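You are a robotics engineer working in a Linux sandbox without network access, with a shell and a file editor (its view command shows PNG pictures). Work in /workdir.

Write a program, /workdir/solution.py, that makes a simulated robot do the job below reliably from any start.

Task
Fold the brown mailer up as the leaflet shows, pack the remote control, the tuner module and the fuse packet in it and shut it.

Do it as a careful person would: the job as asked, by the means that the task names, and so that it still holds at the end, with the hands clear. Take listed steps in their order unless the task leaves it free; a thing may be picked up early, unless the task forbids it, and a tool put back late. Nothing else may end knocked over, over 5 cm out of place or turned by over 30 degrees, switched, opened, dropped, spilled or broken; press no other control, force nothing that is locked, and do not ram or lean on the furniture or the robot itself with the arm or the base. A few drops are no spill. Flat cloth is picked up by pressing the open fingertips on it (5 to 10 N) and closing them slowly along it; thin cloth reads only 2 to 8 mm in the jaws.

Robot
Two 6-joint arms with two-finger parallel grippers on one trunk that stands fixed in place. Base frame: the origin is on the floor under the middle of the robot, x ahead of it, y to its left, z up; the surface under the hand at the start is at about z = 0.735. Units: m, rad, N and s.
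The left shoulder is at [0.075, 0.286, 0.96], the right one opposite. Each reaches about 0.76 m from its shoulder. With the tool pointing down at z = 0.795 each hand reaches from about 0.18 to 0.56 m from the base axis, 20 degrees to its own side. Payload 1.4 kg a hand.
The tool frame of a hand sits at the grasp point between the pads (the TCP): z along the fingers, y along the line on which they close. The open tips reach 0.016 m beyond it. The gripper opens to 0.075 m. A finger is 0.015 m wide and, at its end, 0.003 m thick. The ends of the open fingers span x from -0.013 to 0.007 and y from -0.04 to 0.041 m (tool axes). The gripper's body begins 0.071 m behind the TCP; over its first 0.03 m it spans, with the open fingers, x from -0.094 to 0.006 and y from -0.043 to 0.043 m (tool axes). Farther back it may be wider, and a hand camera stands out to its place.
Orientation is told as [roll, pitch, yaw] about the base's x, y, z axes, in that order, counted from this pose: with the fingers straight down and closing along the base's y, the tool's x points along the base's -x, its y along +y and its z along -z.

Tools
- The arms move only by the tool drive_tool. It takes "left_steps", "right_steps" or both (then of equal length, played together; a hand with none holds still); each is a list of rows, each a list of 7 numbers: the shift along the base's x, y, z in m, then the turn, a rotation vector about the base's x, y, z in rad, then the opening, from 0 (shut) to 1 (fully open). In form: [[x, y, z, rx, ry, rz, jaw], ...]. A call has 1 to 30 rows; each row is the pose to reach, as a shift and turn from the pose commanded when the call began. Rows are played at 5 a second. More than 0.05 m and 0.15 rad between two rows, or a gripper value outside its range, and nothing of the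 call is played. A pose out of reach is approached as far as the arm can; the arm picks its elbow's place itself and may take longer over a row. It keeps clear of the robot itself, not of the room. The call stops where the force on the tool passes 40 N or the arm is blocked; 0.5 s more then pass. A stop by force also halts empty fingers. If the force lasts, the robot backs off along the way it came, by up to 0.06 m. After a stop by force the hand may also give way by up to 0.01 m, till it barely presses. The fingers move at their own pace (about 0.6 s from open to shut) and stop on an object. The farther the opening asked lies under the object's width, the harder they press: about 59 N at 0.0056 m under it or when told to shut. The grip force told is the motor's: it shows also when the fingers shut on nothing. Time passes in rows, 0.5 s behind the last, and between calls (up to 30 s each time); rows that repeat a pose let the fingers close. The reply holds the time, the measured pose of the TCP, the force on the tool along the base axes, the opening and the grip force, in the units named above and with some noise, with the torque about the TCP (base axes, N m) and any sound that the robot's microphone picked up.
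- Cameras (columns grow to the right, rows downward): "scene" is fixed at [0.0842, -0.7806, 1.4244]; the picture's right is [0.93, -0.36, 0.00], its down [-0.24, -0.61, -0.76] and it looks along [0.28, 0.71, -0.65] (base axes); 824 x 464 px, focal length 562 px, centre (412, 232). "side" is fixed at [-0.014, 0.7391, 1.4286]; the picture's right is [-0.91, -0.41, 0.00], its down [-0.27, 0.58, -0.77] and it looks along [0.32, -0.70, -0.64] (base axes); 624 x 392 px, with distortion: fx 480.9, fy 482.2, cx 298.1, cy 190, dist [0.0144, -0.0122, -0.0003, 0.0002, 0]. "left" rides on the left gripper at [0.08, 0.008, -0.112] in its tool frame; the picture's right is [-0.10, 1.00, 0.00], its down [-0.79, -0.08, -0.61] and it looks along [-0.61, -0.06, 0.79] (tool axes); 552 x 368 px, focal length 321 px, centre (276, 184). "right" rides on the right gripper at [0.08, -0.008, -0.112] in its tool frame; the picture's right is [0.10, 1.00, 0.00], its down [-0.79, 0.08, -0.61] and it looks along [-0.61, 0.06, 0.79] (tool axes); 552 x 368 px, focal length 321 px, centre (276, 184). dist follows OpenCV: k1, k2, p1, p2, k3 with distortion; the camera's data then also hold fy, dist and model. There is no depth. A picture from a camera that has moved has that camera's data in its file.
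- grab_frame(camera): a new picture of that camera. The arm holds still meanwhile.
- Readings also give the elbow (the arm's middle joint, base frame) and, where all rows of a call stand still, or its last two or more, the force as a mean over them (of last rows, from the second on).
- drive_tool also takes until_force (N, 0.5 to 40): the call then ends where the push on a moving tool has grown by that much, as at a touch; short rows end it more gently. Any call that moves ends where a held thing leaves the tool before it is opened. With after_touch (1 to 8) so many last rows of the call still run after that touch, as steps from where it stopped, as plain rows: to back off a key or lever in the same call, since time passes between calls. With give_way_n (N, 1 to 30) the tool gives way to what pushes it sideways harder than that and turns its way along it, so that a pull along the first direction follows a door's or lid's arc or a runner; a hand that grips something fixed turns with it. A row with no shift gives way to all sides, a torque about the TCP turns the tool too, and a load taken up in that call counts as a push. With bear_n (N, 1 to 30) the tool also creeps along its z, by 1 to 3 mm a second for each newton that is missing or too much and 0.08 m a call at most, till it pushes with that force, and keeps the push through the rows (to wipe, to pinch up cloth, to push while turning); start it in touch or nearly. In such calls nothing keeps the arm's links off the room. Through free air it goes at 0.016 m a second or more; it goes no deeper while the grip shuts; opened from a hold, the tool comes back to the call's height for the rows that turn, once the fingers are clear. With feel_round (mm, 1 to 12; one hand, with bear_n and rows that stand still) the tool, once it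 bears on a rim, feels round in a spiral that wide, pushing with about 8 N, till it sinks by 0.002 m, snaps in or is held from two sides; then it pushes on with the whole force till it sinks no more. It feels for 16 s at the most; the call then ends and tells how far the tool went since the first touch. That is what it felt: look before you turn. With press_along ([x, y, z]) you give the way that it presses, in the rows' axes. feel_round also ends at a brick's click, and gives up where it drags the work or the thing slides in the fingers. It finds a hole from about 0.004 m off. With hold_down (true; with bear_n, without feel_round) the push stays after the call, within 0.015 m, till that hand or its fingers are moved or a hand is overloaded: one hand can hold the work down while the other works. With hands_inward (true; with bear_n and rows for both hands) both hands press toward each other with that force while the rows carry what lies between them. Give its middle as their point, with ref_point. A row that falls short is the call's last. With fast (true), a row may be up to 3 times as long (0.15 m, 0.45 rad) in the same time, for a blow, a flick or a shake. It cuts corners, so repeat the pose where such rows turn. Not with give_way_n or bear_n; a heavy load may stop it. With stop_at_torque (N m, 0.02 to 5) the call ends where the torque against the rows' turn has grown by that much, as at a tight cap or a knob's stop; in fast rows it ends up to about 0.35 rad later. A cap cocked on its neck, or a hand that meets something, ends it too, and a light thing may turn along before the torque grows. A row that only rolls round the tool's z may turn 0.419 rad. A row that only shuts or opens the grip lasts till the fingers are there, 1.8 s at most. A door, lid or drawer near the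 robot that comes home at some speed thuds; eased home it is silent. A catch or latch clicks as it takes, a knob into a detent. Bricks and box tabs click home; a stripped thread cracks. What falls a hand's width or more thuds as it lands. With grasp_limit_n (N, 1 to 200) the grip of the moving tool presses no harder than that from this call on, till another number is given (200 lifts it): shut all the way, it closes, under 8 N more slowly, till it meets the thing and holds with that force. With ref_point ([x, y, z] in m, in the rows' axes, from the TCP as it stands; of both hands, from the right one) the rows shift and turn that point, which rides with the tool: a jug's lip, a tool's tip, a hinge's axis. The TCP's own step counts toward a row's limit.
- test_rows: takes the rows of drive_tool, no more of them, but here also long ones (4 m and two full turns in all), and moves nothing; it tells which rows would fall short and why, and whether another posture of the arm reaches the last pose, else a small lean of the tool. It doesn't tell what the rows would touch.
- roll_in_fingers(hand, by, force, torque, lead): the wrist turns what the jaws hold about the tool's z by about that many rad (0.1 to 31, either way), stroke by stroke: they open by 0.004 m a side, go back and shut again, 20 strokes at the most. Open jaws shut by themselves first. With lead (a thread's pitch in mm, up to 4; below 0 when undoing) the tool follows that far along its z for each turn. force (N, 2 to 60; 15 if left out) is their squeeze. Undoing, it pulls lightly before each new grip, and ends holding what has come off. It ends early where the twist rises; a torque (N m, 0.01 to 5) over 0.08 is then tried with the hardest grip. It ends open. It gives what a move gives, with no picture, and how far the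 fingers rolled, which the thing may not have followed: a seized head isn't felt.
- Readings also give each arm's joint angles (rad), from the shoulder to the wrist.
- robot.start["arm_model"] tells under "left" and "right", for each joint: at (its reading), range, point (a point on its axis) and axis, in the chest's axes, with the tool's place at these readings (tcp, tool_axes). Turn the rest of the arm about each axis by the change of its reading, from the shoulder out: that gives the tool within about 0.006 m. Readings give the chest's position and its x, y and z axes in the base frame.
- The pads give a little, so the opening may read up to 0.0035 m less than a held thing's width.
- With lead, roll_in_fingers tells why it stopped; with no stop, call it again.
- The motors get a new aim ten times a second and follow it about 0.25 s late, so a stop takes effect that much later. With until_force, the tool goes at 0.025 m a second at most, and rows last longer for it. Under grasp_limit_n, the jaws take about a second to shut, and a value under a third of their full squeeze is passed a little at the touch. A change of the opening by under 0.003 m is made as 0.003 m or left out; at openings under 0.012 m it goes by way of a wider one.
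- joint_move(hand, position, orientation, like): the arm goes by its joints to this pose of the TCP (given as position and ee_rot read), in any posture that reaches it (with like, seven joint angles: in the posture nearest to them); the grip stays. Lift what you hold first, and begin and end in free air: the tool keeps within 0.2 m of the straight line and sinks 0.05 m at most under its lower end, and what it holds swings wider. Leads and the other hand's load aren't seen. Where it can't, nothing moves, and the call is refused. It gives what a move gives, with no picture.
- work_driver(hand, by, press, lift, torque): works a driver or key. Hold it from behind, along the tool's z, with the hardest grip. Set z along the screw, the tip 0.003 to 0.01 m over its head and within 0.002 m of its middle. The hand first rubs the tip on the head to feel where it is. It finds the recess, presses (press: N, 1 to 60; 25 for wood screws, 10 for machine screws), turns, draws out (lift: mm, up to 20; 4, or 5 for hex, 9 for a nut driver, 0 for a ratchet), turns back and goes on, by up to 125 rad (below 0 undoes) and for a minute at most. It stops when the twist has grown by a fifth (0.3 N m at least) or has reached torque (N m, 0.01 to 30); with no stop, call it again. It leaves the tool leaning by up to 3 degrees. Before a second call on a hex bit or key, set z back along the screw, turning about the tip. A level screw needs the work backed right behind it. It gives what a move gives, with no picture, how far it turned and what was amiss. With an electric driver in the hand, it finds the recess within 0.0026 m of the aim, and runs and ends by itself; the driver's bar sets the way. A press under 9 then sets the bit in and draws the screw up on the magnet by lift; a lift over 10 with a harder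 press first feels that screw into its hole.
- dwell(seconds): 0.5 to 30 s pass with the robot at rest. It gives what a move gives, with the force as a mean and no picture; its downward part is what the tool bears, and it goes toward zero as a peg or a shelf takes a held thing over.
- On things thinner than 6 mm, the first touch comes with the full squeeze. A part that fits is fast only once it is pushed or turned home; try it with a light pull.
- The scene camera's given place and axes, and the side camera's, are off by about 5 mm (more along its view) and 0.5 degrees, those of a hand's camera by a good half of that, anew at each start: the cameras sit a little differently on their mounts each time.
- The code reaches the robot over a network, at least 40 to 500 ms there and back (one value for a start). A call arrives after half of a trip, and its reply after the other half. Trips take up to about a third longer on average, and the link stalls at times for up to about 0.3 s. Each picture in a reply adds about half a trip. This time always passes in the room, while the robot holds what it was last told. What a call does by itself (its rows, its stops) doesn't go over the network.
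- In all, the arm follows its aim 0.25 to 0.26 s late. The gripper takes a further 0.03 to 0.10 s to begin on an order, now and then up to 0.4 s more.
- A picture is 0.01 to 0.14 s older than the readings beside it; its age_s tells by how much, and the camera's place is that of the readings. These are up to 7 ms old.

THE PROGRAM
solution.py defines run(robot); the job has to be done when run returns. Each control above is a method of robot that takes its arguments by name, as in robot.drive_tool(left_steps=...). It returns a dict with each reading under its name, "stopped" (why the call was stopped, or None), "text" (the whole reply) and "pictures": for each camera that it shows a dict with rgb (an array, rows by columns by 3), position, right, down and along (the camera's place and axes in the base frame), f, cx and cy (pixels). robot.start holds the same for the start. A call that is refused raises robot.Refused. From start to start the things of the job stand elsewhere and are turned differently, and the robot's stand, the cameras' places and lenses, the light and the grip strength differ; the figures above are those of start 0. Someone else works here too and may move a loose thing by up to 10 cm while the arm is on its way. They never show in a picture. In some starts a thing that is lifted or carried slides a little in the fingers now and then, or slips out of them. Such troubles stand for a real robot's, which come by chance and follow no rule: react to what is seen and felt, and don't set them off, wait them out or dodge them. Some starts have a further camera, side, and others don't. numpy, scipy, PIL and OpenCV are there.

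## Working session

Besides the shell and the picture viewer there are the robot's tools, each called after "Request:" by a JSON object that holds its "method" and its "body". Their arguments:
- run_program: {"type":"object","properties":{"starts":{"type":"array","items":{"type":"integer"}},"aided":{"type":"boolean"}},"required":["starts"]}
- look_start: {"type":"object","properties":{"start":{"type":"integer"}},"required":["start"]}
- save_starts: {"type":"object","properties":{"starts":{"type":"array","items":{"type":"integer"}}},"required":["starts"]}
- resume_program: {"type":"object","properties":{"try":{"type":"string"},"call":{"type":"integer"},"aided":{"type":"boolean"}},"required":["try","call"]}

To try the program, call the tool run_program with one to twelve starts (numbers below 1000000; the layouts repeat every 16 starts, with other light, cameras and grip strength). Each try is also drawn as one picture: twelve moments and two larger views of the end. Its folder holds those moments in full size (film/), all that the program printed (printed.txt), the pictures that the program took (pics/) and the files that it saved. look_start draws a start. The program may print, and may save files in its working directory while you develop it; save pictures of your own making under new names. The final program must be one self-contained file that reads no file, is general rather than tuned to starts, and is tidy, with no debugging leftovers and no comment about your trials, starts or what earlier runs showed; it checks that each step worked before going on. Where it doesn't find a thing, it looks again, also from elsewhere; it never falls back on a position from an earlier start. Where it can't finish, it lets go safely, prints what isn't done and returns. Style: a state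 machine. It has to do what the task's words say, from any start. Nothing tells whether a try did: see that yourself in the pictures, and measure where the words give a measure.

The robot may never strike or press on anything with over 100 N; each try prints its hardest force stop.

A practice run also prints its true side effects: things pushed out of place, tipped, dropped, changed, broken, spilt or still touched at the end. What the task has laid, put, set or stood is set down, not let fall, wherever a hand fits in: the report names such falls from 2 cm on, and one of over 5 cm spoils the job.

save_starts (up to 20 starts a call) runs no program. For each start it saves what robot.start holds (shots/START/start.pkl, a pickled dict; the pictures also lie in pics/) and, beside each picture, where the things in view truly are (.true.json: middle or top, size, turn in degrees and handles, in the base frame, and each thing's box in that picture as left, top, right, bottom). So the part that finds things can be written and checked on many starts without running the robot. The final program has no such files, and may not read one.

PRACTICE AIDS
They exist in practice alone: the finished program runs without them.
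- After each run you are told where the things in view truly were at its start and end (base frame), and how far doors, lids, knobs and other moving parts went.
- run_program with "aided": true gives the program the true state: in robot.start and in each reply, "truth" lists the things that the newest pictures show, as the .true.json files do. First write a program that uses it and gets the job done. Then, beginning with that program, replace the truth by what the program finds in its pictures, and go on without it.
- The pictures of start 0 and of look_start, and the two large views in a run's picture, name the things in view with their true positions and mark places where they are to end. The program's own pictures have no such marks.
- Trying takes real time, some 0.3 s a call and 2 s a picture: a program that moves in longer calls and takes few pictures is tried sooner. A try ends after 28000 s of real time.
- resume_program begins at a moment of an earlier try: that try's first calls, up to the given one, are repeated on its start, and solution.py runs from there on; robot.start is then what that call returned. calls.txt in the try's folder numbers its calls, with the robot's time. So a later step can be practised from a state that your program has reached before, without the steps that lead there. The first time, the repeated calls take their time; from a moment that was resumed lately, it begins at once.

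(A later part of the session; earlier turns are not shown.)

View /workdir/v.png

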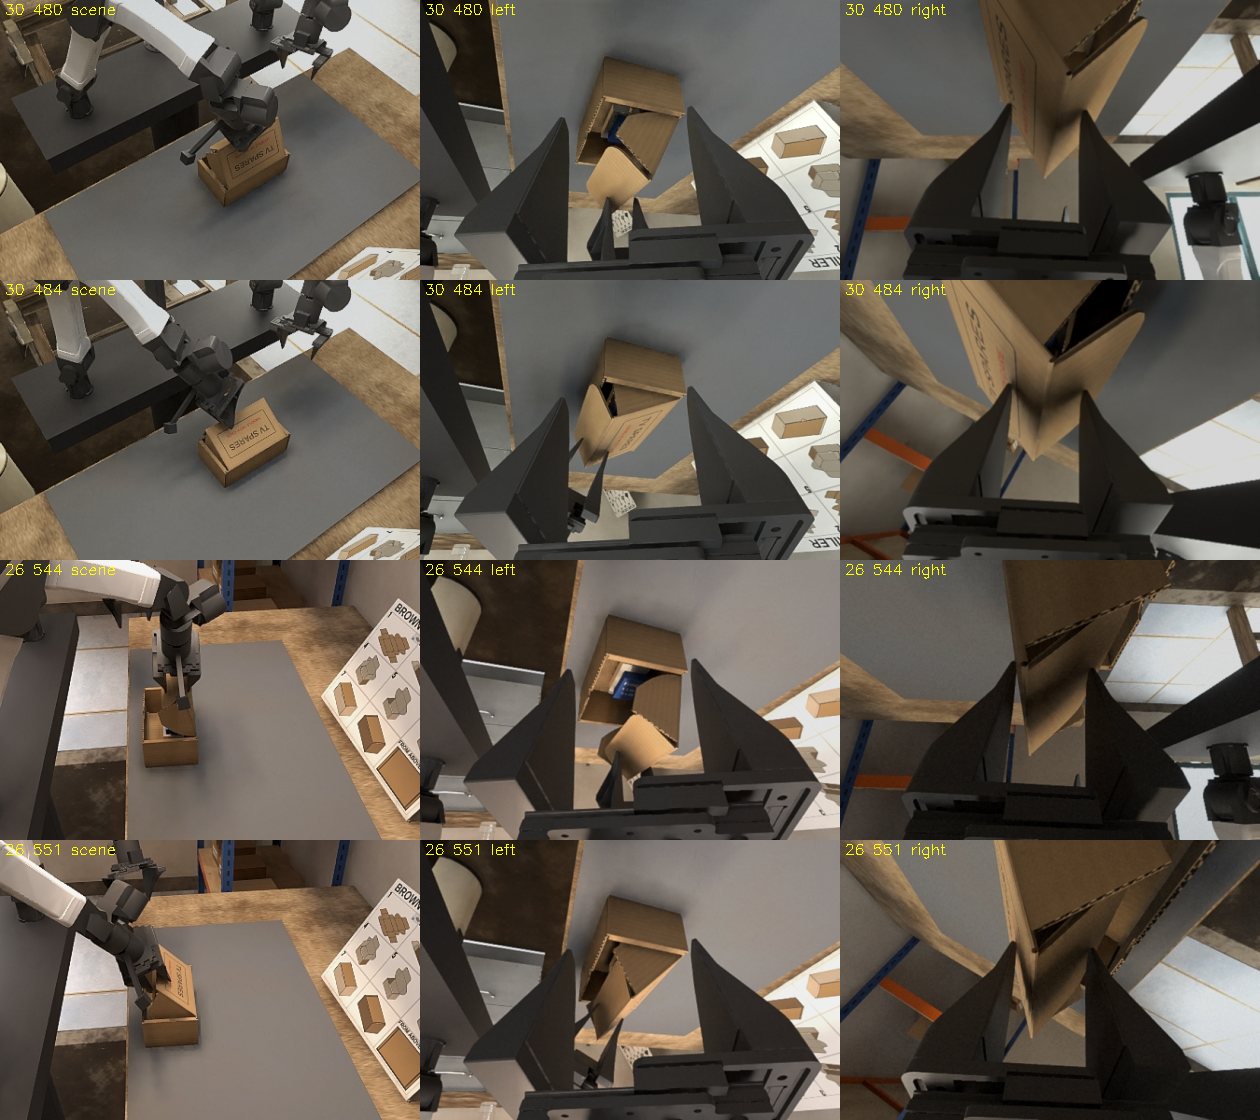

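```bash
cd /workdir; wc -l dev/*.py; cat dev/arm.py
```

```text
     9 dev/an.py
   268 dev/arm.py
    24 dev/ba.py
    36 dev/dbg.py
    11 dev/ed.py
    26 dev/em.py
    26 dev/em2.py
    47 dev/exp1.py
    34 dev/exp2.py
    52 dev/exp3.py
    64 dev/exp4.py
    38 dev/exp5.py
    37 dev/exp6.py
    38 dev/exp7.py
    62 dev/exp8.py
    15 dev/fake.py
     3 dev/film.py
    62 dev/fit0.py
    19 dev/fr.py
    16 dev/frc.py
    10 dev/k1.py
   103 dev/kin.py
     7 dev/mk.py
    46 dev/model.py
    20 dev/mosaic.py
    53 dev/mot0.py
    14 dev/mv.py
   399 dev/ops.py
    18 dev/pr.py
    15 dev/pv.py
    14 dev/real.py
    17 dev/runner.py
    18 dev/s1.py
     5 dev/s2.py
    24 dev/seq.py
    18 dev/st.py
    17 dev/stops.py
   147 dev/sur.py
     9 dev/tab.py
    15 dev/tips.py
    12 dev/tl.py
    28 dev/tr.py
    19 dev/tr2.py
    17 dev/tv.py
   166 dev/vis.py
  2098 total


# ---------------------------------------------------------------- the arms
STIFFNESS = np.array([80.0, 80.0, 80.0, 10.0, 10.0, 10.0])
PLAY = np.array([0.007, 0.009, 0.009, 0.023, 0.018, 0.018])
PLAY_PER_LOAD = np.array([0, 0.0021, 0.0021, 0, 0, 0])
LAG = np.array([0, 0, 0, 0.42, 0.42, 0.42])
BACKLASH = 0.0022
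TIP = np.array([0.0, 0.0, 0.015])
ERROR_SPREAD = np.array([0.008, 0.012, 0.012, 0.06, 0.04, 0.04, 0.03, 0.03, 0.012] + [0.004] * 3 + [0.005] * 3)


class Trouble(Exception):
    """A step cannot go on as planned."""


class Way:
    """A waypoint of the fingertips in the mailer's frame; place, axes and opening carry over where left out."""

    def __init__(self, p=None, R=None, gap=None, force=(0, 0, 0), torque=(0, 0, 0), speed=0.12, swing=False, rows=1):
        self.p, self.R, self.gap, self.load = p, R, gap, np.array([force, torque], float)
        self.speed, self.swing, self.rows = speed, swing, rows

    def mirrored(self):
        m = np.array([1, -1, 1])
        return Way(None if self.p is None else self.p * m, None if self.R is None else self.R * np.outer(m, m),
                   self.gap, self.load[0] * m, -self.load[1] * m, self.speed, self.swing, self.rows)


class Arm:
    """One arm: the errors of its readings, and the commands that bring the fingertips where they are wanted."""

    def __init__(self, hand, start):
        self.hand, self.side = hand, SIDE[hand]
        self.errors, self.sights, self.mount_seen = np.zeros(15), [], None
        self.read(start)
        self.restart(self.q)
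        self.gap = self.gap_read
        p, R = fk(hand, self.q)
        view = View(start["pictures"][hand])
        self.mount_p, self.mount_R = R.T @ (view.C - p), R.T @ view.R

    def read(self, reply):
        self.q = joints_from_reading(self.hand, reply[self.hand + "_joint angles"])
        self.gap_read = reply[self.hand + "_finger_gap"]
        self.force_read = np.array(reply[self.hand + "_contact_force"])

    def restart(self, q):
        self.command = self.wanted = self.aim = q
        self.heading, self.load, self.unsure = np.zeros(6), np.zeros((2, 3)), False

    def tcp(self, q, errors=None):
        errors = self.errors if errors is None else errors
        p, R = fk(self.hand, q + errors[:6])
        return p + errors[6:9], R

    def tip(self, q=None):
        p, R = self.tcp(self.q - BACKLASH * self.heading if q is None else q)
        return p + R @ TIP, R

    def solve(self, p, R, margin=0.03):
        q = ik(self.hand, p - R @ TIP - self.errors[6:9], R)
        if q is None:
            return None
        q = q - self.errors[:6]
        return q if np.all(q > Q_LOW + margin) and np.all(q < Q_HIGH - margin) else None

    def camera(self, q, errors):
        p, R = self.tcp(q, errors)
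        return p + R @ (self.mount_p + errors[9:12]), R @ rexp(errors[12:]) @ self.mount_R

    def learn(self, view, info):
        """Refits the errors of the readings with one more measured place of the hand's camera."""
        spread = np.linalg.inv(info) + np.diag(np.repeat([0.0012, 0.004], 3) ** 2)
        self.sights.append((view.q, view.C, view.R, np.linalg.cholesky(np.linalg.inv(spread)).T))
        self.refit()

    def refit(self):
        def misses(errors):
            out = [errors / ERROR_SPREAD]
            if self.mount_seen is not None:
                out.append((self.mount_p + errors[9:12] - self.mount_seen) / 0.0007)
            for q, C, R, weight in self.sights:
                C_model, R_model = self.camera(q, errors)
                out.append(weight @ np.append(C_model - C, rlog(R_model @ R.T)))
            return np.concatenate(out)

        self.errors = least_squares(misses, self.errors, x_scale=ERROR_SPREAD, loss="soft_l1", f_scale=2.5,
                                    max_nfev=8).x

    def lead(self, q, load):
        """The command that brings the soft, rubbing joints to q while the fingertips exert a force and a torque."""
        step = q - self.aim
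        self.heading = np.clip(self.heading + step / 0.002, -1, 1)
        self.aim, self.load = q, load
        points, axes, p, R = chain(self.hand, q + self.errors[:6])
        push = ((np.cross(p + R @ TIP - points, load[0]) + load[1]) * axes).sum(1)
        play = PLAY + BACKLASH + PLAY_PER_LOAD * np.abs(push - gravity_torque(points, axes, R))
        return np.clip(q + play * self.heading + LAG * step + push / STIFFNESS, Q_LOW + 0.012, Q_HIGH - 0.012)

    def row(self, step):
        (p0, R0), (p, R) = fk(self.hand, self.command), fk(self.hand, step[:6])
        return [*(p - p0).tolist(), *rlog(R @ R0.T).tolist(), float(np.clip(step[6] / 0.075, 0, 1))]


class Rig:
    """Both arms and the cameras, worked in the frame of the mailer."""
    chunk = 30

    def __init__(self, robot):
        self.robot = robot
        self.arms = {hand: Arm(hand, robot.start) for hand in HANDS}
        self.pose = np.array([0.38, 0.0, 0.0])
        self.fixed = {}
        self.heard = ""

    def take(self, reply):
        for arm in self.arms.values():
            arm.read(reply)
        self.heard += reply["text"]
        return reply

    def resync(self, hand, lift=0.0):
        """Gives the arm a known command again, at the place where it stands."""
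        arm = self.arms[hand]
        p, R = fk(hand, np.clip(arm.q, Q_LOW + 0.06, Q_HIGH - 0.06))
        p = p + [0, 0, lift]
        self.take(self.robot.joint_move(hand=hand, position=p.tolist(),
                                        orientation=Rot.from_matrix(R @ DOWN).as_euler("xyz").tolist()))
        arm.restart(ik(hand, p, R))

    def at(self, hand, aimed=False):
        """Place and axes of a hand's fingertips in the mailer's frame, as read or as last aimed."""
        arm, (origin, B) = self.arms[hand], place(self.pose)
        p, R = arm.tip(arm.aim if aimed else None)
        return B.T @ (p - origin), B.T @ R

    def reaches(self, hand, *ways):
        origin, B = place(self.pose)
        ways = [way if hand == "left" else way.mirrored() for way in ways]
        return all(self.arms[hand].solve(B @ way.p + origin, B @ way.R, 0.06) is not None for way in ways)

    def stretch(self, arm, way, state):
        """The straight piece from state to a waypoint: its rows needed, its sampler and its end."""
        origin, B = place(self.pose)
        q0, load0, gap0 = state
        p0, R0 = arm.tip(q0)
        p1 = p0 if way.p is None else B @ way.p + origin
        R1 = R0 if way.R is None else B @ way.R
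        load1, gap1, turn = way.load @ B.T, gap0 if way.gap is None else way.gap, rlog(R1 @ R0.T)

        def joints(u):
            q = arm.solve(p0 + u * (p1 - p0), rexp(u * turn) @ R0, -0.1)
            if q is None:
                raise Trouble(f"the {arm.hand} hand does not reach {np.round(p1, 3)}")
            return q

        q1 = joints(1)

        def sampler(u):
            return q0 + u * (q1 - q0) if way.swing else joints(u), load0 + u * (load1 - load0), gap0 + u * (gap1 - gap0)

        rows = max(way.rows, 5 * np.linalg.norm(p1 - p0) / way.speed, np.linalg.norm(turn) / 0.135)
        return int(np.ceil(rows)), sampler, (q1, load1, gap1)

    def go(self, hands, *ways, **options):
        """Takes one hand or both through waypoints that are written for the left hand."""
        hands = [hands] if hands in HANDS else hands
        self.move({hand: [way if hand == "left" else way.mirrored() for way in ways] for hand in hands}, **options)

    def move(self, ways, **options):
        """Takes the hands through their waypoints, which they pass together."""
        arms = [self.arms[hand] for hand in ways]
        states = {arm: (arm.aim, arm.load, arm.gap) for arm in arms}
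        samples = []
        for k in range(max(map(len, ways.values()))):
            pieces = [self.stretch(arm, ways[arm.hand][k], states[arm]) if k < len(ways[arm.hand])
                      else (1, lambda u, state=states[arm]: state, states[arm]) for arm in arms]
            n = max(piece[0] for piece in pieces)
            samples += [[piece[1]((i + 1) / n) for piece in pieces] for i in range(n)]
            states = {arm: piece[2] for arm, piece in zip(arms, pieces)}
        plan = []
        for sample in samples + samples[-1:]:
            for arm, (q, load, gap) in zip(arms, sample):
                arm.wanted, arm.gap = arm.lead(q, load), gap
            plan.append([np.append(arm.wanted, arm.gap) for arm in self.arms.values()])
        self.play(np.array(plan), arms, **options)

    def play(self, plan, moving, **options):
        """Sends both arms' joint commands and openings, in as many calls as they need."""
        arms, stops = list(self.arms.values()), 0
        while len(plan):
            rows, last = [], np.array([np.append(arm.command, gap) for arm, gap in zip(arms, plan[0, :, 6])])
            for step in plan:
                n = 1 + int(max(row_size(arm.hand, a[:6], b[:6]) for arm, a, b in zip(arms, last, step)))
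                rows += list(np.linspace(last, step, n + 1)[1:])
                last = step
            plan, steps = np.array(rows), {}
            for j, arm in enumerate(arms):
                if arm in moving or not np.allclose(arm.command, arm.wanted):
                    steps[arm.hand + "_steps"] = [arm.row(row) for row in plan[:self.chunk, j]]
                    arm.command = plan[:self.chunk, j, :6][-1]
            reply = self.take(self.robot.drive_tool(**steps, **options))
            why = reply["stopped"] or ""
            stops += 1 if "left the tool" in why else 3 if why else 0
            if why and stops < 8:
                plan = plan[min(int(re.search(r"row (\d+)", why + " row 1")[1]), len(plan)) - 1:]
                for arm in arms:
                    arm.command, arm.unsure = arm.q, True
                here = np.array([np.append(arm.q, gap) for arm, gap in zip(arms, plan[0, :, 6])])
                plan = np.concatenate([np.linspace(here, plan[0], 4)[1:-1], plan])
            elif reply["stopped"] or "out of reach" in reply["text"]:
                for arm in arms if reply["stopped"] else moving:
                    arm.restart(arm.q)
                    arm.unsure = True
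                raise Trouble("a move was cut short")
            else:
                plan = plan[self.chunk:]

    def look(self, camera):
        view = View(self.robot.grab_frame(camera=camera)["pictures"][camera])
        if camera in self.arms:
            arm = self.arms[camera]
            R = view.R @ arm.mount_R.T
            q = ik(camera, view.C - R @ arm.mount_p, R)
            arm.q = arm.q if q is None else q
            view.q = arm.q - BACKLASH * arm.heading
            view.C, view.R = arm.camera(view.q, arm.errors)
            view.hide_gripper(*arm.tcp(view.q), arm.gap_read, 24 if arm.mount_seen is None else 8)
        elif camera in self.fixed:
            view.C, view.R = self.fixed[camera]
        return view

    def calibrate(self):
        views = [View(p) for name, p in self.robot.start["pictures"].items() if name not in HANDS]
        self.pose, score = search_blank(views[:1], (0.4, 0), 0.25, np.radians(np.arange(-24, 25, 3)))
        for hand in HANDS:
            self.resync(hand)
        seen = {hand: [] for hand in HANDS}
        back = np.array([0.36 - self.pose[0], -self.pose[1], 0]) * 0.6
        for p, z, x in (((0.0, 0.14, 0.17), (0.1, -0.15, -1), (-1, 0.7, 0)),
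                        ((-0.02, 0.10, 0.11), (0.0, -0.8, -1), (-1, 0, 0)),
                        ((0.08, 0.11, 0.11), (0.5, -0.5, -1), (-0.4, 1, 0)),
                        ((0.03, 0.15, 0.12), (-0.05, -0.2, -1), (0.3, 1, 0))):
            ways = {}
            for hand in HANDS:
                m = np.array([1, SIDE[hand], 1])
                ways[hand] = [Way(p * m + back, tool(z * m, x * m), 0.075, speed=0.22, swing=True)]
            self.move(ways)
            for hand, arm in self.arms.items():
                view = self.look(hand)
                seen[hand].append(view)
                if len(arm.sights) < 2:
                    found, _ = search_blank([view], self.pose[:2], 0.08, self.pose[2] + np.radians(np.arange(-9, 10, 3)))
                    (o1, B1), (o0, B0) = place(found), place(self.pose)
                    view.C, view.R = B0 @ B1.T @ (view.C - o1) + o0, B0 @ B1.T @ view.R
                info = fit_camera(view, self.pose, (24, 16, 10, 6, 4, 3, 2, 2))
                if info is not None:
                    arm.learn(view, info)
        for hand, arm in self.arms.items():
            arm.mount_seen = find_tips(seen[hand], arm.mount_p, arm.mount_R)
            arm.refit()


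def row_size(hand, a, b):
    """The step between two commands, as a share of the longest row allowed."""
    (p0, R0), (p1, R1) = fk(hand, a), fk(hand, b)
    return max(np.linalg.norm(p1 - p0) / 0.048, np.linalg.norm(rlog(R1 @ R0.T)) / 0.146)
```

```bash
cd /workdir/dev; sed -n 1,420p ops.py
```

```text
# ---------------------------------------------------------------- the job
X, Y, Z = np.eye(3)
OTHER = {"left": "right", "right": "left"}
WORK_X = 0.39
LID_X = 0.405
HAND_PARTS = np.array([(0.092, 0, -0.143), (-0.085, 0.03, -0.1), (-0.085, -0.03, -0.1), (0, 0.045, -0.08), (0, -0.045, -0.08)])
PALM_EDGE = np.array([0.007, 0, -0.079])
THINGS = {"remote control": (0.042, 0.146), "tuner module": (0.046, 0.092), "fuse packet": (0.040, 0.062)}


def across(out=0.0, pitch=0.0):
    """Left tool axes, closing along y, camera toward the robot; the hand leans outward and toward the robot."""
    return rx(-np.radians(out)) @ ry(-np.radians(pitch)) @ DOWN


def along(out=0.0, pitch=0.0):
    """Left tool axes, closing along x, camera outward; the hand leans outward and toward the robot."""
    return ry(-np.radians(pitch)) @ rx(-np.radians(out)) @ rz(-np.pi / 2) @ DOWN


def at(x, y, z):
    return np.array([x, y, z]) / 1000


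def sole(R):
    """How far the lowest corner of the shut fingertips lies under their middle."""
    return -min((R @ at(x, y, 1))[2] for x in (-6, 7) for y in (-3, 3)) * Z


def landing(p, force):
    """Waypoints that set the fingertips down gently at p and then press."""
    return [Way(p + 0.016 * Z), Way(p + 0.006 * Z, speed=0.05), Way(p, speed=0.016), Way(force=-3 * Z, rows=2),
            Way(force=-force * Z, rows=1 + force // 12)]


class Job:
    def __init__(self, rig):
        self.rig, self.go = rig, rig.go
        self.angles = dict.fromkeys(PANELS, 0.0)

    def park(self, hands, rise=60):
        hands = [hands] if hands in HANDS else hands
        ways = {}
        for hand in hands:
            p, R = self.rig.at(hand, True)
            rest = Way(at(-60, 205, 185), rz(0.42) @ along(22), 0.075, speed=0.25, swing=True)
            ways[hand] = [Way(rows=2), Way(p + unit(Z - R[:, 2]) * rise / 1000), rest if hand == "left" else rest.mirrored()]
        self.rig.move(ways)

    def hold(self, hand, x, y):
        R = along(33)
        p = at(x, y, 3) + sole(R)
        self.go(hand, Way(p + 0.07 * Z, R, 0.07, speed=0.25, swing=True), *landing(p, 22))

    def pry(self, hands, hinge, inward, length, R, push=6.0, start=0.0, top=55, moment=0.04):
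        """Lifts a flat panel by pushing on its edge, so that it keeps a slope that a finger gets under."""
        start, top = np.radians([start, top])
        depth = np.clip(length * np.sin(start), 0, 0.022)

        def edge(angle):
            return hinge + length * (Z * np.sin(angle) - inward * np.cos(angle)) - 0.002 * inward - depth * Z + sole(R)

        def load(angle):
            lift = moment / length * min(1, (angle - start) / (0.25 + start))
            return inward * (push * np.cos(angle) + lift * np.sin(angle)) + Z * (lift * np.cos(angle) - push * np.sin(angle))

        first = edge(start) - 0.01 * inward
        self.go(hands, Way(first + 0.035 * Z, R, 0, speed=0.25, swing=True), *landing(first, 3),
                Way(edge(start), force=3.5 * inward - 3 * Z, speed=0.04),
                Way(force=5 * inward - 2 * Z, rows=2), Way(force=push * inward - 2 * Z, rows=push // 4), Way(force=load(start)),
                *[Way(edge(a), force=load(a), speed=0.05) for a in np.linspace(start, top, 6)[1:]],
                Way(edge(top) - 0.02 * inward), Way(first + 0.03 * Z))

    def front_wall(self, hand):
        for _ in range(7):
            angle = self.angles["front"]
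            if angle > 22:
                break
            if angle < 2.5:
                self.pry(hand, at(-56.5, 60, 0), X, 0.0705, along(12, -8), 12, 0, 35, 0.22)
            else:
                self.pry(hand, at(-56.5, 60, 0), X, 0.0705, along(12, -5), 7, angle, 64, 0.22)
            self.see()
        self.overfold_front(hand)
        self.see()

    def overfold_front(self, hand):
        start = self.angles["front"]

        def push(angle, R, share=1.0):
            turn = ry(np.radians(angle))
            if angle < 90:
                p, force = on("front", at(-127, 60, 1.5), {"front": angle}) - at(3, 0, 22), (3, 0, 3.1)
            else:
                p, force = on("front", at(-108, 60, -3), {"front": angle}), (1, 0, 5)
            return Way(p + sole(R), R, force=turn @ force * share, speed=0.08)

        R = along(12, -4)
        first = push(start, R).p
        self.go(hand, Way(first + at(-10, 0, 25), R, 0, speed=0.25, swing=True), Way(first - 0.008 * X, speed=0.06),
                Way(first, force=3 * X, speed=0.04, rows=2),
                *[push(a, R) for a in np.linspace(start, 88, 6)[1:]], *[push(a, along(25, 5)) for a in (105, 122, 138)],
                Way(force=6 * (X - Z), rows=15), *[push(a, along(25, 5), 0) for a in (125, 100)],
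                Way(at(-85, 60, 60)))

    def front_ear(self, hand):
        """Leads a front ear round with one finger, then pinches it flat on its wall so that it stays square to it."""
        def pin(angle, gap, pitch, push=3.0):
            R, turn = along(30, pitch), rz(-np.radians(angle))
            p = at(-56.5, 95, 18 + angle / 15) + turn @ at(-2 - 5 * np.sin(np.radians(angle)), 32, 0)
            return Way(p - R[:, 1] * gap / 2000, R, gap / 1000, push * turn[:, 0], speed=0.06, rows=2)

        start = min(self.angles[hand + " front ear"], 50)
        first = pin(start, 36, 16, 0).p + rz(-np.radians(start)) @ at(-18, 6, 0)
        self.go(hand, Way(first + at(0, -4, 35), along(26, 12), 0.036, speed=0.25, swing=True), Way(first, along(30, 16), speed=0.08),
                pin(start, 36, 16, 0), *[pin(a, 36 + a / 5, 16 - a / 6) for a in np.linspace(start, 100, 5)[1:]],
                pin(118, 56, 0), pin(134, 52, 0), pin(148, 38, 0, 2), pin(162, 22, 0, 1), pin(174, 8, 0, 0), Way(rows=4),
                pin(140, 44, 0, 0), pin(105, 56, 0, 0), Way(at(-52, 115, 26)))
        self.see()

    def back_ear(self, hand):
        name = hand + " back ear"
        pitch = next(p for p in range(0, 41, 5) if self.rig.reaches(hand, Way(at(105, 110, 0), across(-18, p))))
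        for _ in range(4):
            if self.angles[name] > 12:
                break
            self.pry(hand, at(86, 95, 0), -Y, 0.051, across(-18, pitch), start=self.angles[name], top=60)
            self.see()

        def face(angle, off=3):
            return Way(on("left back ear", at(86, 134, -off), {"left back ear": angle}), speed=0.09)

        R = across(38, pitch)
        self.go(hand, Way(at(86, 158, 4) + sole(R), R), Way(at(86, 139, 4) + sole(R), speed=0.06),
                *[face(a) for a in np.linspace(30, 172, 7)], Way(force=-3 * Z, rows=5),
                *[face(a, 6) for a in (150, 120, 90, 65)], Way(at(80, 150, 80)))
        self.see()

    def pry_side(self, hand):
        for _ in range(4):
            bend = self.angles[hand + " top"] + self.angles[hand + " inner"]
            if bend > 24:
                break
            self.pry(hand, at(0, 174, 0), -Y, 0.07, across(-18), start=bend, top=76, moment=0.07)
            self.see()

    def ear_grip(self, wall, slant, back=0.0, out=20, **more):
        """Waypoint of a hand on a back ear, with the fingers at a slant to the back wall's normal."""
        R = ry(-np.radians(wall)) @ across(out, -slant)
        p = on("left back ear", at(94, 117, 1.5), {"back": wall, "left back ear": 90 - out})
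        return Way(p - back * R[:, 2], R, **more)

    def raise_back(self):
        """Raises the back wall by its ears in two strokes, and ends pressing the ears down on the base."""
        grip, rig = self.ear_grip, self.rig

        def widest(wall, back):
            return next(s for s in np.arange(42, -40, -2)
                        if all(rig.reaches(hand, grip(wall, s), grip(wall, s, back, 12)) for hand in HANDS))

        def stroke(start, top, slant):
            return [grip(a, slant, force=-2 * Z, torque=-0.16 * Y, rows=2) for a in np.linspace(start, top, 6)[1:]]

        wall = self.angles["back"]
        slant = widest(wall, 0.04)
        self.go(HANDS, grip(wall, slant - 8, 0.055, 12, gap=0.04, speed=0.25, swing=True), grip(wall, slant, 0.02, 12),
                grip(wall, slant, speed=0.06), Way(gap=0, rows=4))
        while slant < 36:
            top = slant + 54
            self.go(HANDS, *stroke(wall, top, slant), *[grip(a, slant) for a in np.linspace(top, 0.5 * top, 3)[1:]])
            wall = 0.5 * top
            lifted = Way(grip(wall, slant).p + 0.006 * Z, speed=0.06)
            self.go(HANDS, lifted)
            rig.pose = np.array([WORK_X, rig.pose[1], 0])
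            self.go(HANDS, lifted, grip(wall, slant))
            slant = widest(wall, 0)
            for hand in HANDS:
                self.go(hand, Way(gap=0.02, rows=2), grip(wall, slant), Way(gap=0, rows=4))
            self.see()
        self.go(HANDS, *stroke(wall, 87, slant))
        if rig.pose[0] < LID_X - 0.005:
            rig.pose = np.array([LID_X + 0.005, rig.pose[1], 0])
            self.go(HANDS, grip(87, slant, force=(2, 0, -2), torque=-0.16 * Y, speed=0.04))
        self.go(HANDS, grip(89, slant, 0, 2, force=-12 * Z, torque=-0.1 * Y, rows=3))
        self.see({'back': 87})

    def roll_side(self, hand):
        """Pushes the outer wall upright and backs it with one finger while the other rolls the inner wall down."""
        def corner(outer, top, inner, pitch=34, back=0.0, push=(0, 0)):
            angles = {"left outer": outer, "left top": top, "left inner": inner}
            upper = on("left inner", at(14, 227, -1), angles)
            span = on("left outer", at(14, 123, 0), angles) - upper
            gap, R = min(0.07, np.linalg.norm(span)), across(min(56, np.degrees(np.arctan2(-span[2], span[1]))), pitch)
            return Way(upper + R[:, 1] * gap / 2 + back * Y, R, gap, (0, -push[0], -push[1]), speed=0.06 + 2 * back, rows=2)

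        outer, top, inner = (self.angles[f"{hand} {name}"] for name in ("outer", "top", "inner"))
        self.go(hand, corner(outer, top, inner, 15, 0.05), corner(outer, top, inner, 20, 0.015),
                corner(outer + 8, 8, inner + 7, 25, push=(1, 0)), corner(65, 10, 34, push=(1, 0)), corner(89, 10, 36, push=(2, 1)),
                corner(89, 12, 62, push=(2, 3)), corner(89, 15, 85, push=(2, 3)), corner(89, 17, 105, push=(2, 3)),
                corner(89, 22, 120, push=(2, 3)), corner(89, 40, 120, push=(2, 3)), self.astride(2, 14, z=26))
        self.see()

    def slide(self, shift):
        """Pushes the flat blank along x by the edges of both side flaps."""
        way, R = np.sign(shift) * X, along(8, -14 * np.sign(shift))
        start = at(0, 205, 0) - 0.064 * way + sole(R)
        end = start + (0.0095 + abs(shift)) * way
        self.go(HANDS, Way(start + 0.04 * Z, R, 0, speed=0.25, swing=True), *landing(start, 2.5),
                Way(force=2.5 * (way - Z)), Way(end, force=2.5 * (way - Z), speed=0.05),
                Way(force=2.5 * (way - Z), rows=2), Way(end - 0.01 * way + 0.004 * Z), Way(end - 0.01 * way + 0.04 * Z))

    def pinch_front(self, hand):
        """Holds the front wall upright and the mailer down."""
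        def grip(wall, rise=0.0, **more):
            return Way(on("front", at(-90, 42, 1.5), {"front": wall}) + rise * Z, along(35, 90 - wall), **more)

        wall = self.angles["front"]
        self.go(hand, grip(wall - 8, 0.06, gap=0.05, speed=0.25, swing=True), grip(wall), Way(gap=0, rows=4),
                grip(86, rows=2), Way(force=-14 * Z, rows=2))

    def lift_side(self, hand):
        """Creases an outer wall by carrying its inner wall up and part of the way back."""
        def grip(outer, bend, back=0.0, **more):
            R = across(90 - outer - bend, 22)
            p = on("left inner", at(-14, 220, 1.5), {"left outer": outer, "left top": 5, "left inner": bend - 5})
            return Way(p - back * R[:, 2], R, **more)

        outer = self.angles[hand + " outer"]
        bend = max(36 - outer, self.angles[hand + " top"] + self.angles[hand + " inner"])
        self.go(hand, grip(outer, bend + 8, 0.05, gap=0.04, speed=0.25, swing=True), grip(outer, bend, 0.034),
                grip(outer, bend, speed=0.08), Way(gap=0, rows=4),
                *[grip(a, b, force=rx(np.radians(a)) @ (0, 0, 2)) for a, b in np.linspace((outer, bend), (82, 8), 7)[1:]],
                Way(rows=2), grip(60, 18), grip(36, 24), Way(gap=0.04, rows=2), grip(36, 24, 0.055), Way(at(-30, 240, 135)))
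        self.see({hand + ' outer': 37, hand + ' top': 3, hand + ' inner': 19})

    def astride(self, force, gap, rows=3, z=15):
        """Waypoint of a hand astride a side wall, with its palm bearing on the wall's top."""
        R = across(0, 34)
        return Way(at(14, 98.5 - gap / 2, z), R, gap / 1000, (0, -1, -force),
                   np.cross(R @ PALM_EDGE, -force * Z) * (z < 20), rows=rows)

    def let_go(self, hands, gap=0.03):
        self.go(hands, Way(gap=gap, rows=2))
        self.park(hands)

    def lock_side(self, hand):
        """Works the top crease, then sweeps the tabs over their slots under load and presses till they click."""
        press, self.rig.heard = self.astride, ""
        for attempt, force in enumerate((29, 31, 33, 31, 33, 35)):
            if attempt % 2 == 0:
                self.go(hand, press(15, 14, 4), press(15, 34, 2), press(force, 34), press(force, 25), press(force, 34),
                        press(3, 34), press(3, 14))
            self.go(hand, press(force - 4, 14, 6), press(force - 4, 14, 2), press(force - 4, 7, 4), press(force - 4, 16),
                    press(force + 1, 16, 2), press(force + 1, 16), press(10, 16))
            if "click" in self.rig.heard:
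                return
        raise Trouble("the tabs do not click home")

    def choose_grasp(self, hand, p, yaw):
        """The most upright axes with which a hand reaches a lying thing across its width, and their lean."""
        origin, B = place(self.rig.pose)
        arm, margin = self.rig.arms[hand], 0.02 * unit([p[0] - 0.06, p[1] - 0.3 * SIDE[hand], 0])
        options = [(abs(lean - 5) + 2.5 * abs(tilt) - 4 * np.cos(yaw + turn), lean, tilt, turn)
                   for lean in range(-20, 41, 5) for tilt in range(-25, 26, 5) for turn in (0, np.pi)]
        for _, lean, tilt, turn in sorted(options):
            R = rz(yaw + turn) @ across(tilt, lean)
            parts = p + HAND_PARTS @ R.T
            near = np.abs((parts - origin) @ B)
            if (parts[:, 0].min() > 0.19 and not np.any((near[:, 0] < 0.095) & (near[:, 1] < 0.185))
                    and all(arm.solve(p + shift, R, 0.1) is not None for shift in (0, margin, margin + 0.05 * Z))):
                return B.T @ (p - origin), B.T @ R, lean
        raise Trouble("a thing lies out of reach")

    def pack(self, name, level):
        width = THINGS[name][0]
        spot, yaw = self.find(name)
        hand = "left" if spot[1] > self.rig.pose[1] else "right"
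        p, R, lean = self.choose_grasp(hand, np.append(spot, BOARD_Z + 0.002), yaw)
        p = p + sole(R) + abs(R[2, 1]) * width / 2 * Z
        beside = at(-30, 280, 115)
        self.go(hand, Way(beside, gap=0.075, speed=0.25))
        self.rig.move({hand: [Way(p + 0.05 * Z, R, speed=0.25, swing=True), Way(p + 0.015 * Z), Way(p, speed=0.05),
                              Way(gap=width - 0.006, rows=3), Way(rows=2), Way(p + 0.05 * Z)]})
        R = along(lean, 12)
        rest = at(12, 0, 9 + 16 * level) + sole(R)
        self.go(hand, Way(beside, R, speed=0.2, swing=True), Way(at(-6, 0, 100), speed=0.2))
        self.go(hand, *landing(rest, 3),
                Way(gap=width + 0.008), Way(rows=2), Way(at(-6, 0, 100)), Way(at(-30, 150, 120), speed=0.25))
        self.park(hand, 0)
        self.see()

    def edge_grip(self, panel, point, slant, angles, back=0.0, **more):
        """Waypoint of a hand whose jaws take the lid's flap or wing between them, from above and outside."""
        angles = {"back": 90, **angles}
        slant = np.radians(slant)
        R = folded(angles)[panel][0] @ rz(slant) @ tool(-X, Y)
        return Way(on(panel, point, angles) - back * R[:, 2], R, **more)

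    def crease_flap(self, hand):
        def grip(flap, back=0.0, **more):
            return self.edge_grip("flap", at(270, 35, 1.5), 50, {"flap": flap}, back, **more)

        load = {"force": (1, 0, -5), "torque": -0.24 * Y}
        self.go(hand, Way(at(20, 200, 260), speed=0.25), grip(0, 0.08, gap=0.06, speed=0.25, swing=True), grip(0), Way(gap=0, rows=4),
                *[grip(a, **load) for a in np.linspace(0, 74, 8)], Way(rows=3, **load),
                *[grip(a, force=-3 * Z) for a in (60, 48, 36)], Way(gap=0.03, rows=2), grip(36, 0.07),
                Way(at(-40, 190, 240), speed=0.25))
        self.park(hand, 0)
        self.see()

    def crease_wings(self):
        def grip(wing, back=0.0, **more):
            return self.edge_grip("left wing", at(184, 122, 1.5), 70, {"left wing": wing}, back, **more)

        self.go(HANDS, grip(0, 0.06, gap=0.06, speed=0.25, swing=True), grip(0), Way(gap=0, rows=4), Way(force=-3 * Z))
        for hand in HANDS:
            self.go(hand, *[grip(a, force=-3 * Z, torque=0.14 * Z) for a in np.linspace(0, 110, 9)[1:]],
                    Way(force=-3 * Z, torque=0.14 * Z, rows=2), *[grip(a, force=-3 * Z) for a in (95, 80, 65, 52)])
        self.go(HANDS, Way(gap=0.024, rows=2), grip(52, 0.05))
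        self.see()

    def flatten_wings(self, hands):
        def pin(wing, off=0.0):
            tip = on("left wing", at(180, 130, -off), {"back": 90, "left wing": wing})
            gap, R = min(0.07, 0.062 - tip[0] + 0.012 * (wing < 110)), along(np.interp(wing, (60, 150), (58, 72)))
            return Way(tip + X * gap / 2, R, gap, speed=0.08)

        start = min(self.angles[hand + " wing"] for hand in hands)
        self.go(hands, Way(at(38, 170, 145), along(55), 0.03, speed=0.2, swing=True), pin(start, 14),
                *[pin(a) for a in (*np.linspace(start, 105, 5), 120, 135, 150, 165)], Way(rows=15))
        self.go(hands, *[pin(a, 4) for a in (140, 115, 90)], Way(at(30, 150, 145)))
        self.park(hands, 0)
        self.see()

    def tuck(self, hand):
        """Takes the lid's end between the fingertips, so that one bends the flap in while the other leads the lid down."""
        def corner(lid, flap, pitch, force, spare=0.0, spot=283):
            angles, R = {"back": 90, "lid": lid, "flap": flap}, along(32, pitch)
            tip, crease = on("flap", at(spot, 20, 0), angles), on("lid", at(237, 20, 0), angles)
            normal = folded(angles)["lid"][0][:, 2]
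            gap = (tip - crease) @ normal / -(R[:, 1] @ normal) + spare
            return Way(tip + R[:, 1] * gap / 2 + sole(along(32)), R, gap, force * (0.15 * (pitch == 0) * X - Z), speed=0.06)

        def press(lid, force, off=0.0):
            R = along(32)
            return Way(on("lid", at(208, 20, -off), {"back": 90, "lid": lid}) - 0.03 * X + sole(R), R, 0.06, -force * Z, speed=0.06)

        lid, flap = self.angles["lid"], self.angles["flap"]
        first = corner(lid, flap, 0, 0, 0.016, 288)
        self.go(hand, Way(at(-40, 170, 220), speed=0.25), Way(first.p + at(14, 30, 45), first.R, first.gap, speed=0.25, swing=True),
                Way(first.p + at(12, 0, 2)),
                *[corner(lid + 3, a, 0, min(5, (a - flap) / 8), 0.014, 288) for a in np.linspace(flap, 108, 7)[1:]],
                corner(lid + 5, 116, 0, 5, 0.006, 285), corner(lid + 8, 119, 0, 5), corner(lid + 8, 119, 0, 5))
        self.see()
        self.go(hand, *[corner(a, 119, 0.6 * a, 3.5, -0.002) for a in (20, 30, 40, 46)])
        self.see()
        self.go(hand, *[corner(a, 119, 0.6 * a, 2.5, -0.003) for a in (54, 60, 64)])
        self.see()
        self.go(hand, press(69, 3), press(80, 5), press(91, 8), Way(force=-10 * Z, rows=10))
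        self.see()
        self.go(hand, press(90, 0), press(90, 0, 50))
        self.park(hand)
        self.see()

    def centre(self):
        """Carries the tray by its side walls to where both hands reach its lid."""
        def grip(z, gap, **more):
            return Way(at(0, 94.5, z), across(4, 30), gap, **more)

        self.go(HANDS, grip(110, 0.045, speed=0.25, swing=True), grip(48, 0.045), Way(gap=0.0085, rows=1), Way(rows=3), grip(52, None))
        self.rig.pose = np.array([LID_X, np.clip(self.rig.pose[1], -0.02, 0.02), 0.0])
        self.go(HANDS, grip(52, None, speed=0.06), grip(47, None), Way(gap=0.04, rows=3), grip(100, None))
        self.park(HANDS)
        self.see()

    def press_lid(self, hand):
        R = along(25, 3)
        p = at(-32, 10, 73) + sole(R)
        self.go(hand, Way(p + 0.07 * Z, R, 0, speed=0.25, swing=True), Way(p + 0.03 * Z), Way(p, force=-6 * Z, speed=0.05),
                Way(force=-18 * Z, rows=4), Way(force=-18 * Z, rows=5), Way(rows=2), Way(p + 0.04 * Z))
        self.park(hand)
        self.see()

    def span(self, hand):
        """Keeps both long walls upright: the palm drags the front ear down, then the fingertips pinch the back ear."""
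        R = across(0, 45)

        def palm(wall, push=(0, 0, 0), rise=0.0, pinch=0.0, **more):
            p = on("left front ear", at(-124, 110, 1.5), {"front": wall, "left front ear": 90}) + rise * Z
            return Way(p - R @ PALM_EDGE, R, force=push - pinch * Z, torque=np.cross(R @ PALM_EDGE, push), **more)

        wall = self.angles["front"] - 2
        self.go(hand, Way(gap=0.044, rows=2), palm(wall, rise=0.018, speed=0.08), palm(wall, rise=0.005, gap=0.034, rows=2),
                palm(wall, (1, 0, -4), rows=2), palm(wall, (4, 0, -6)), palm(90, (4, 0, -7), rows=5), palm(90, (3, 0, -10), rows=3))
        self.see()
        self.go(hand, palm(90, (3, 0, -9), gap=0, rows=4), palm(90, (2, 0, -8), pinch=14, rows=3))
        self.see()
```

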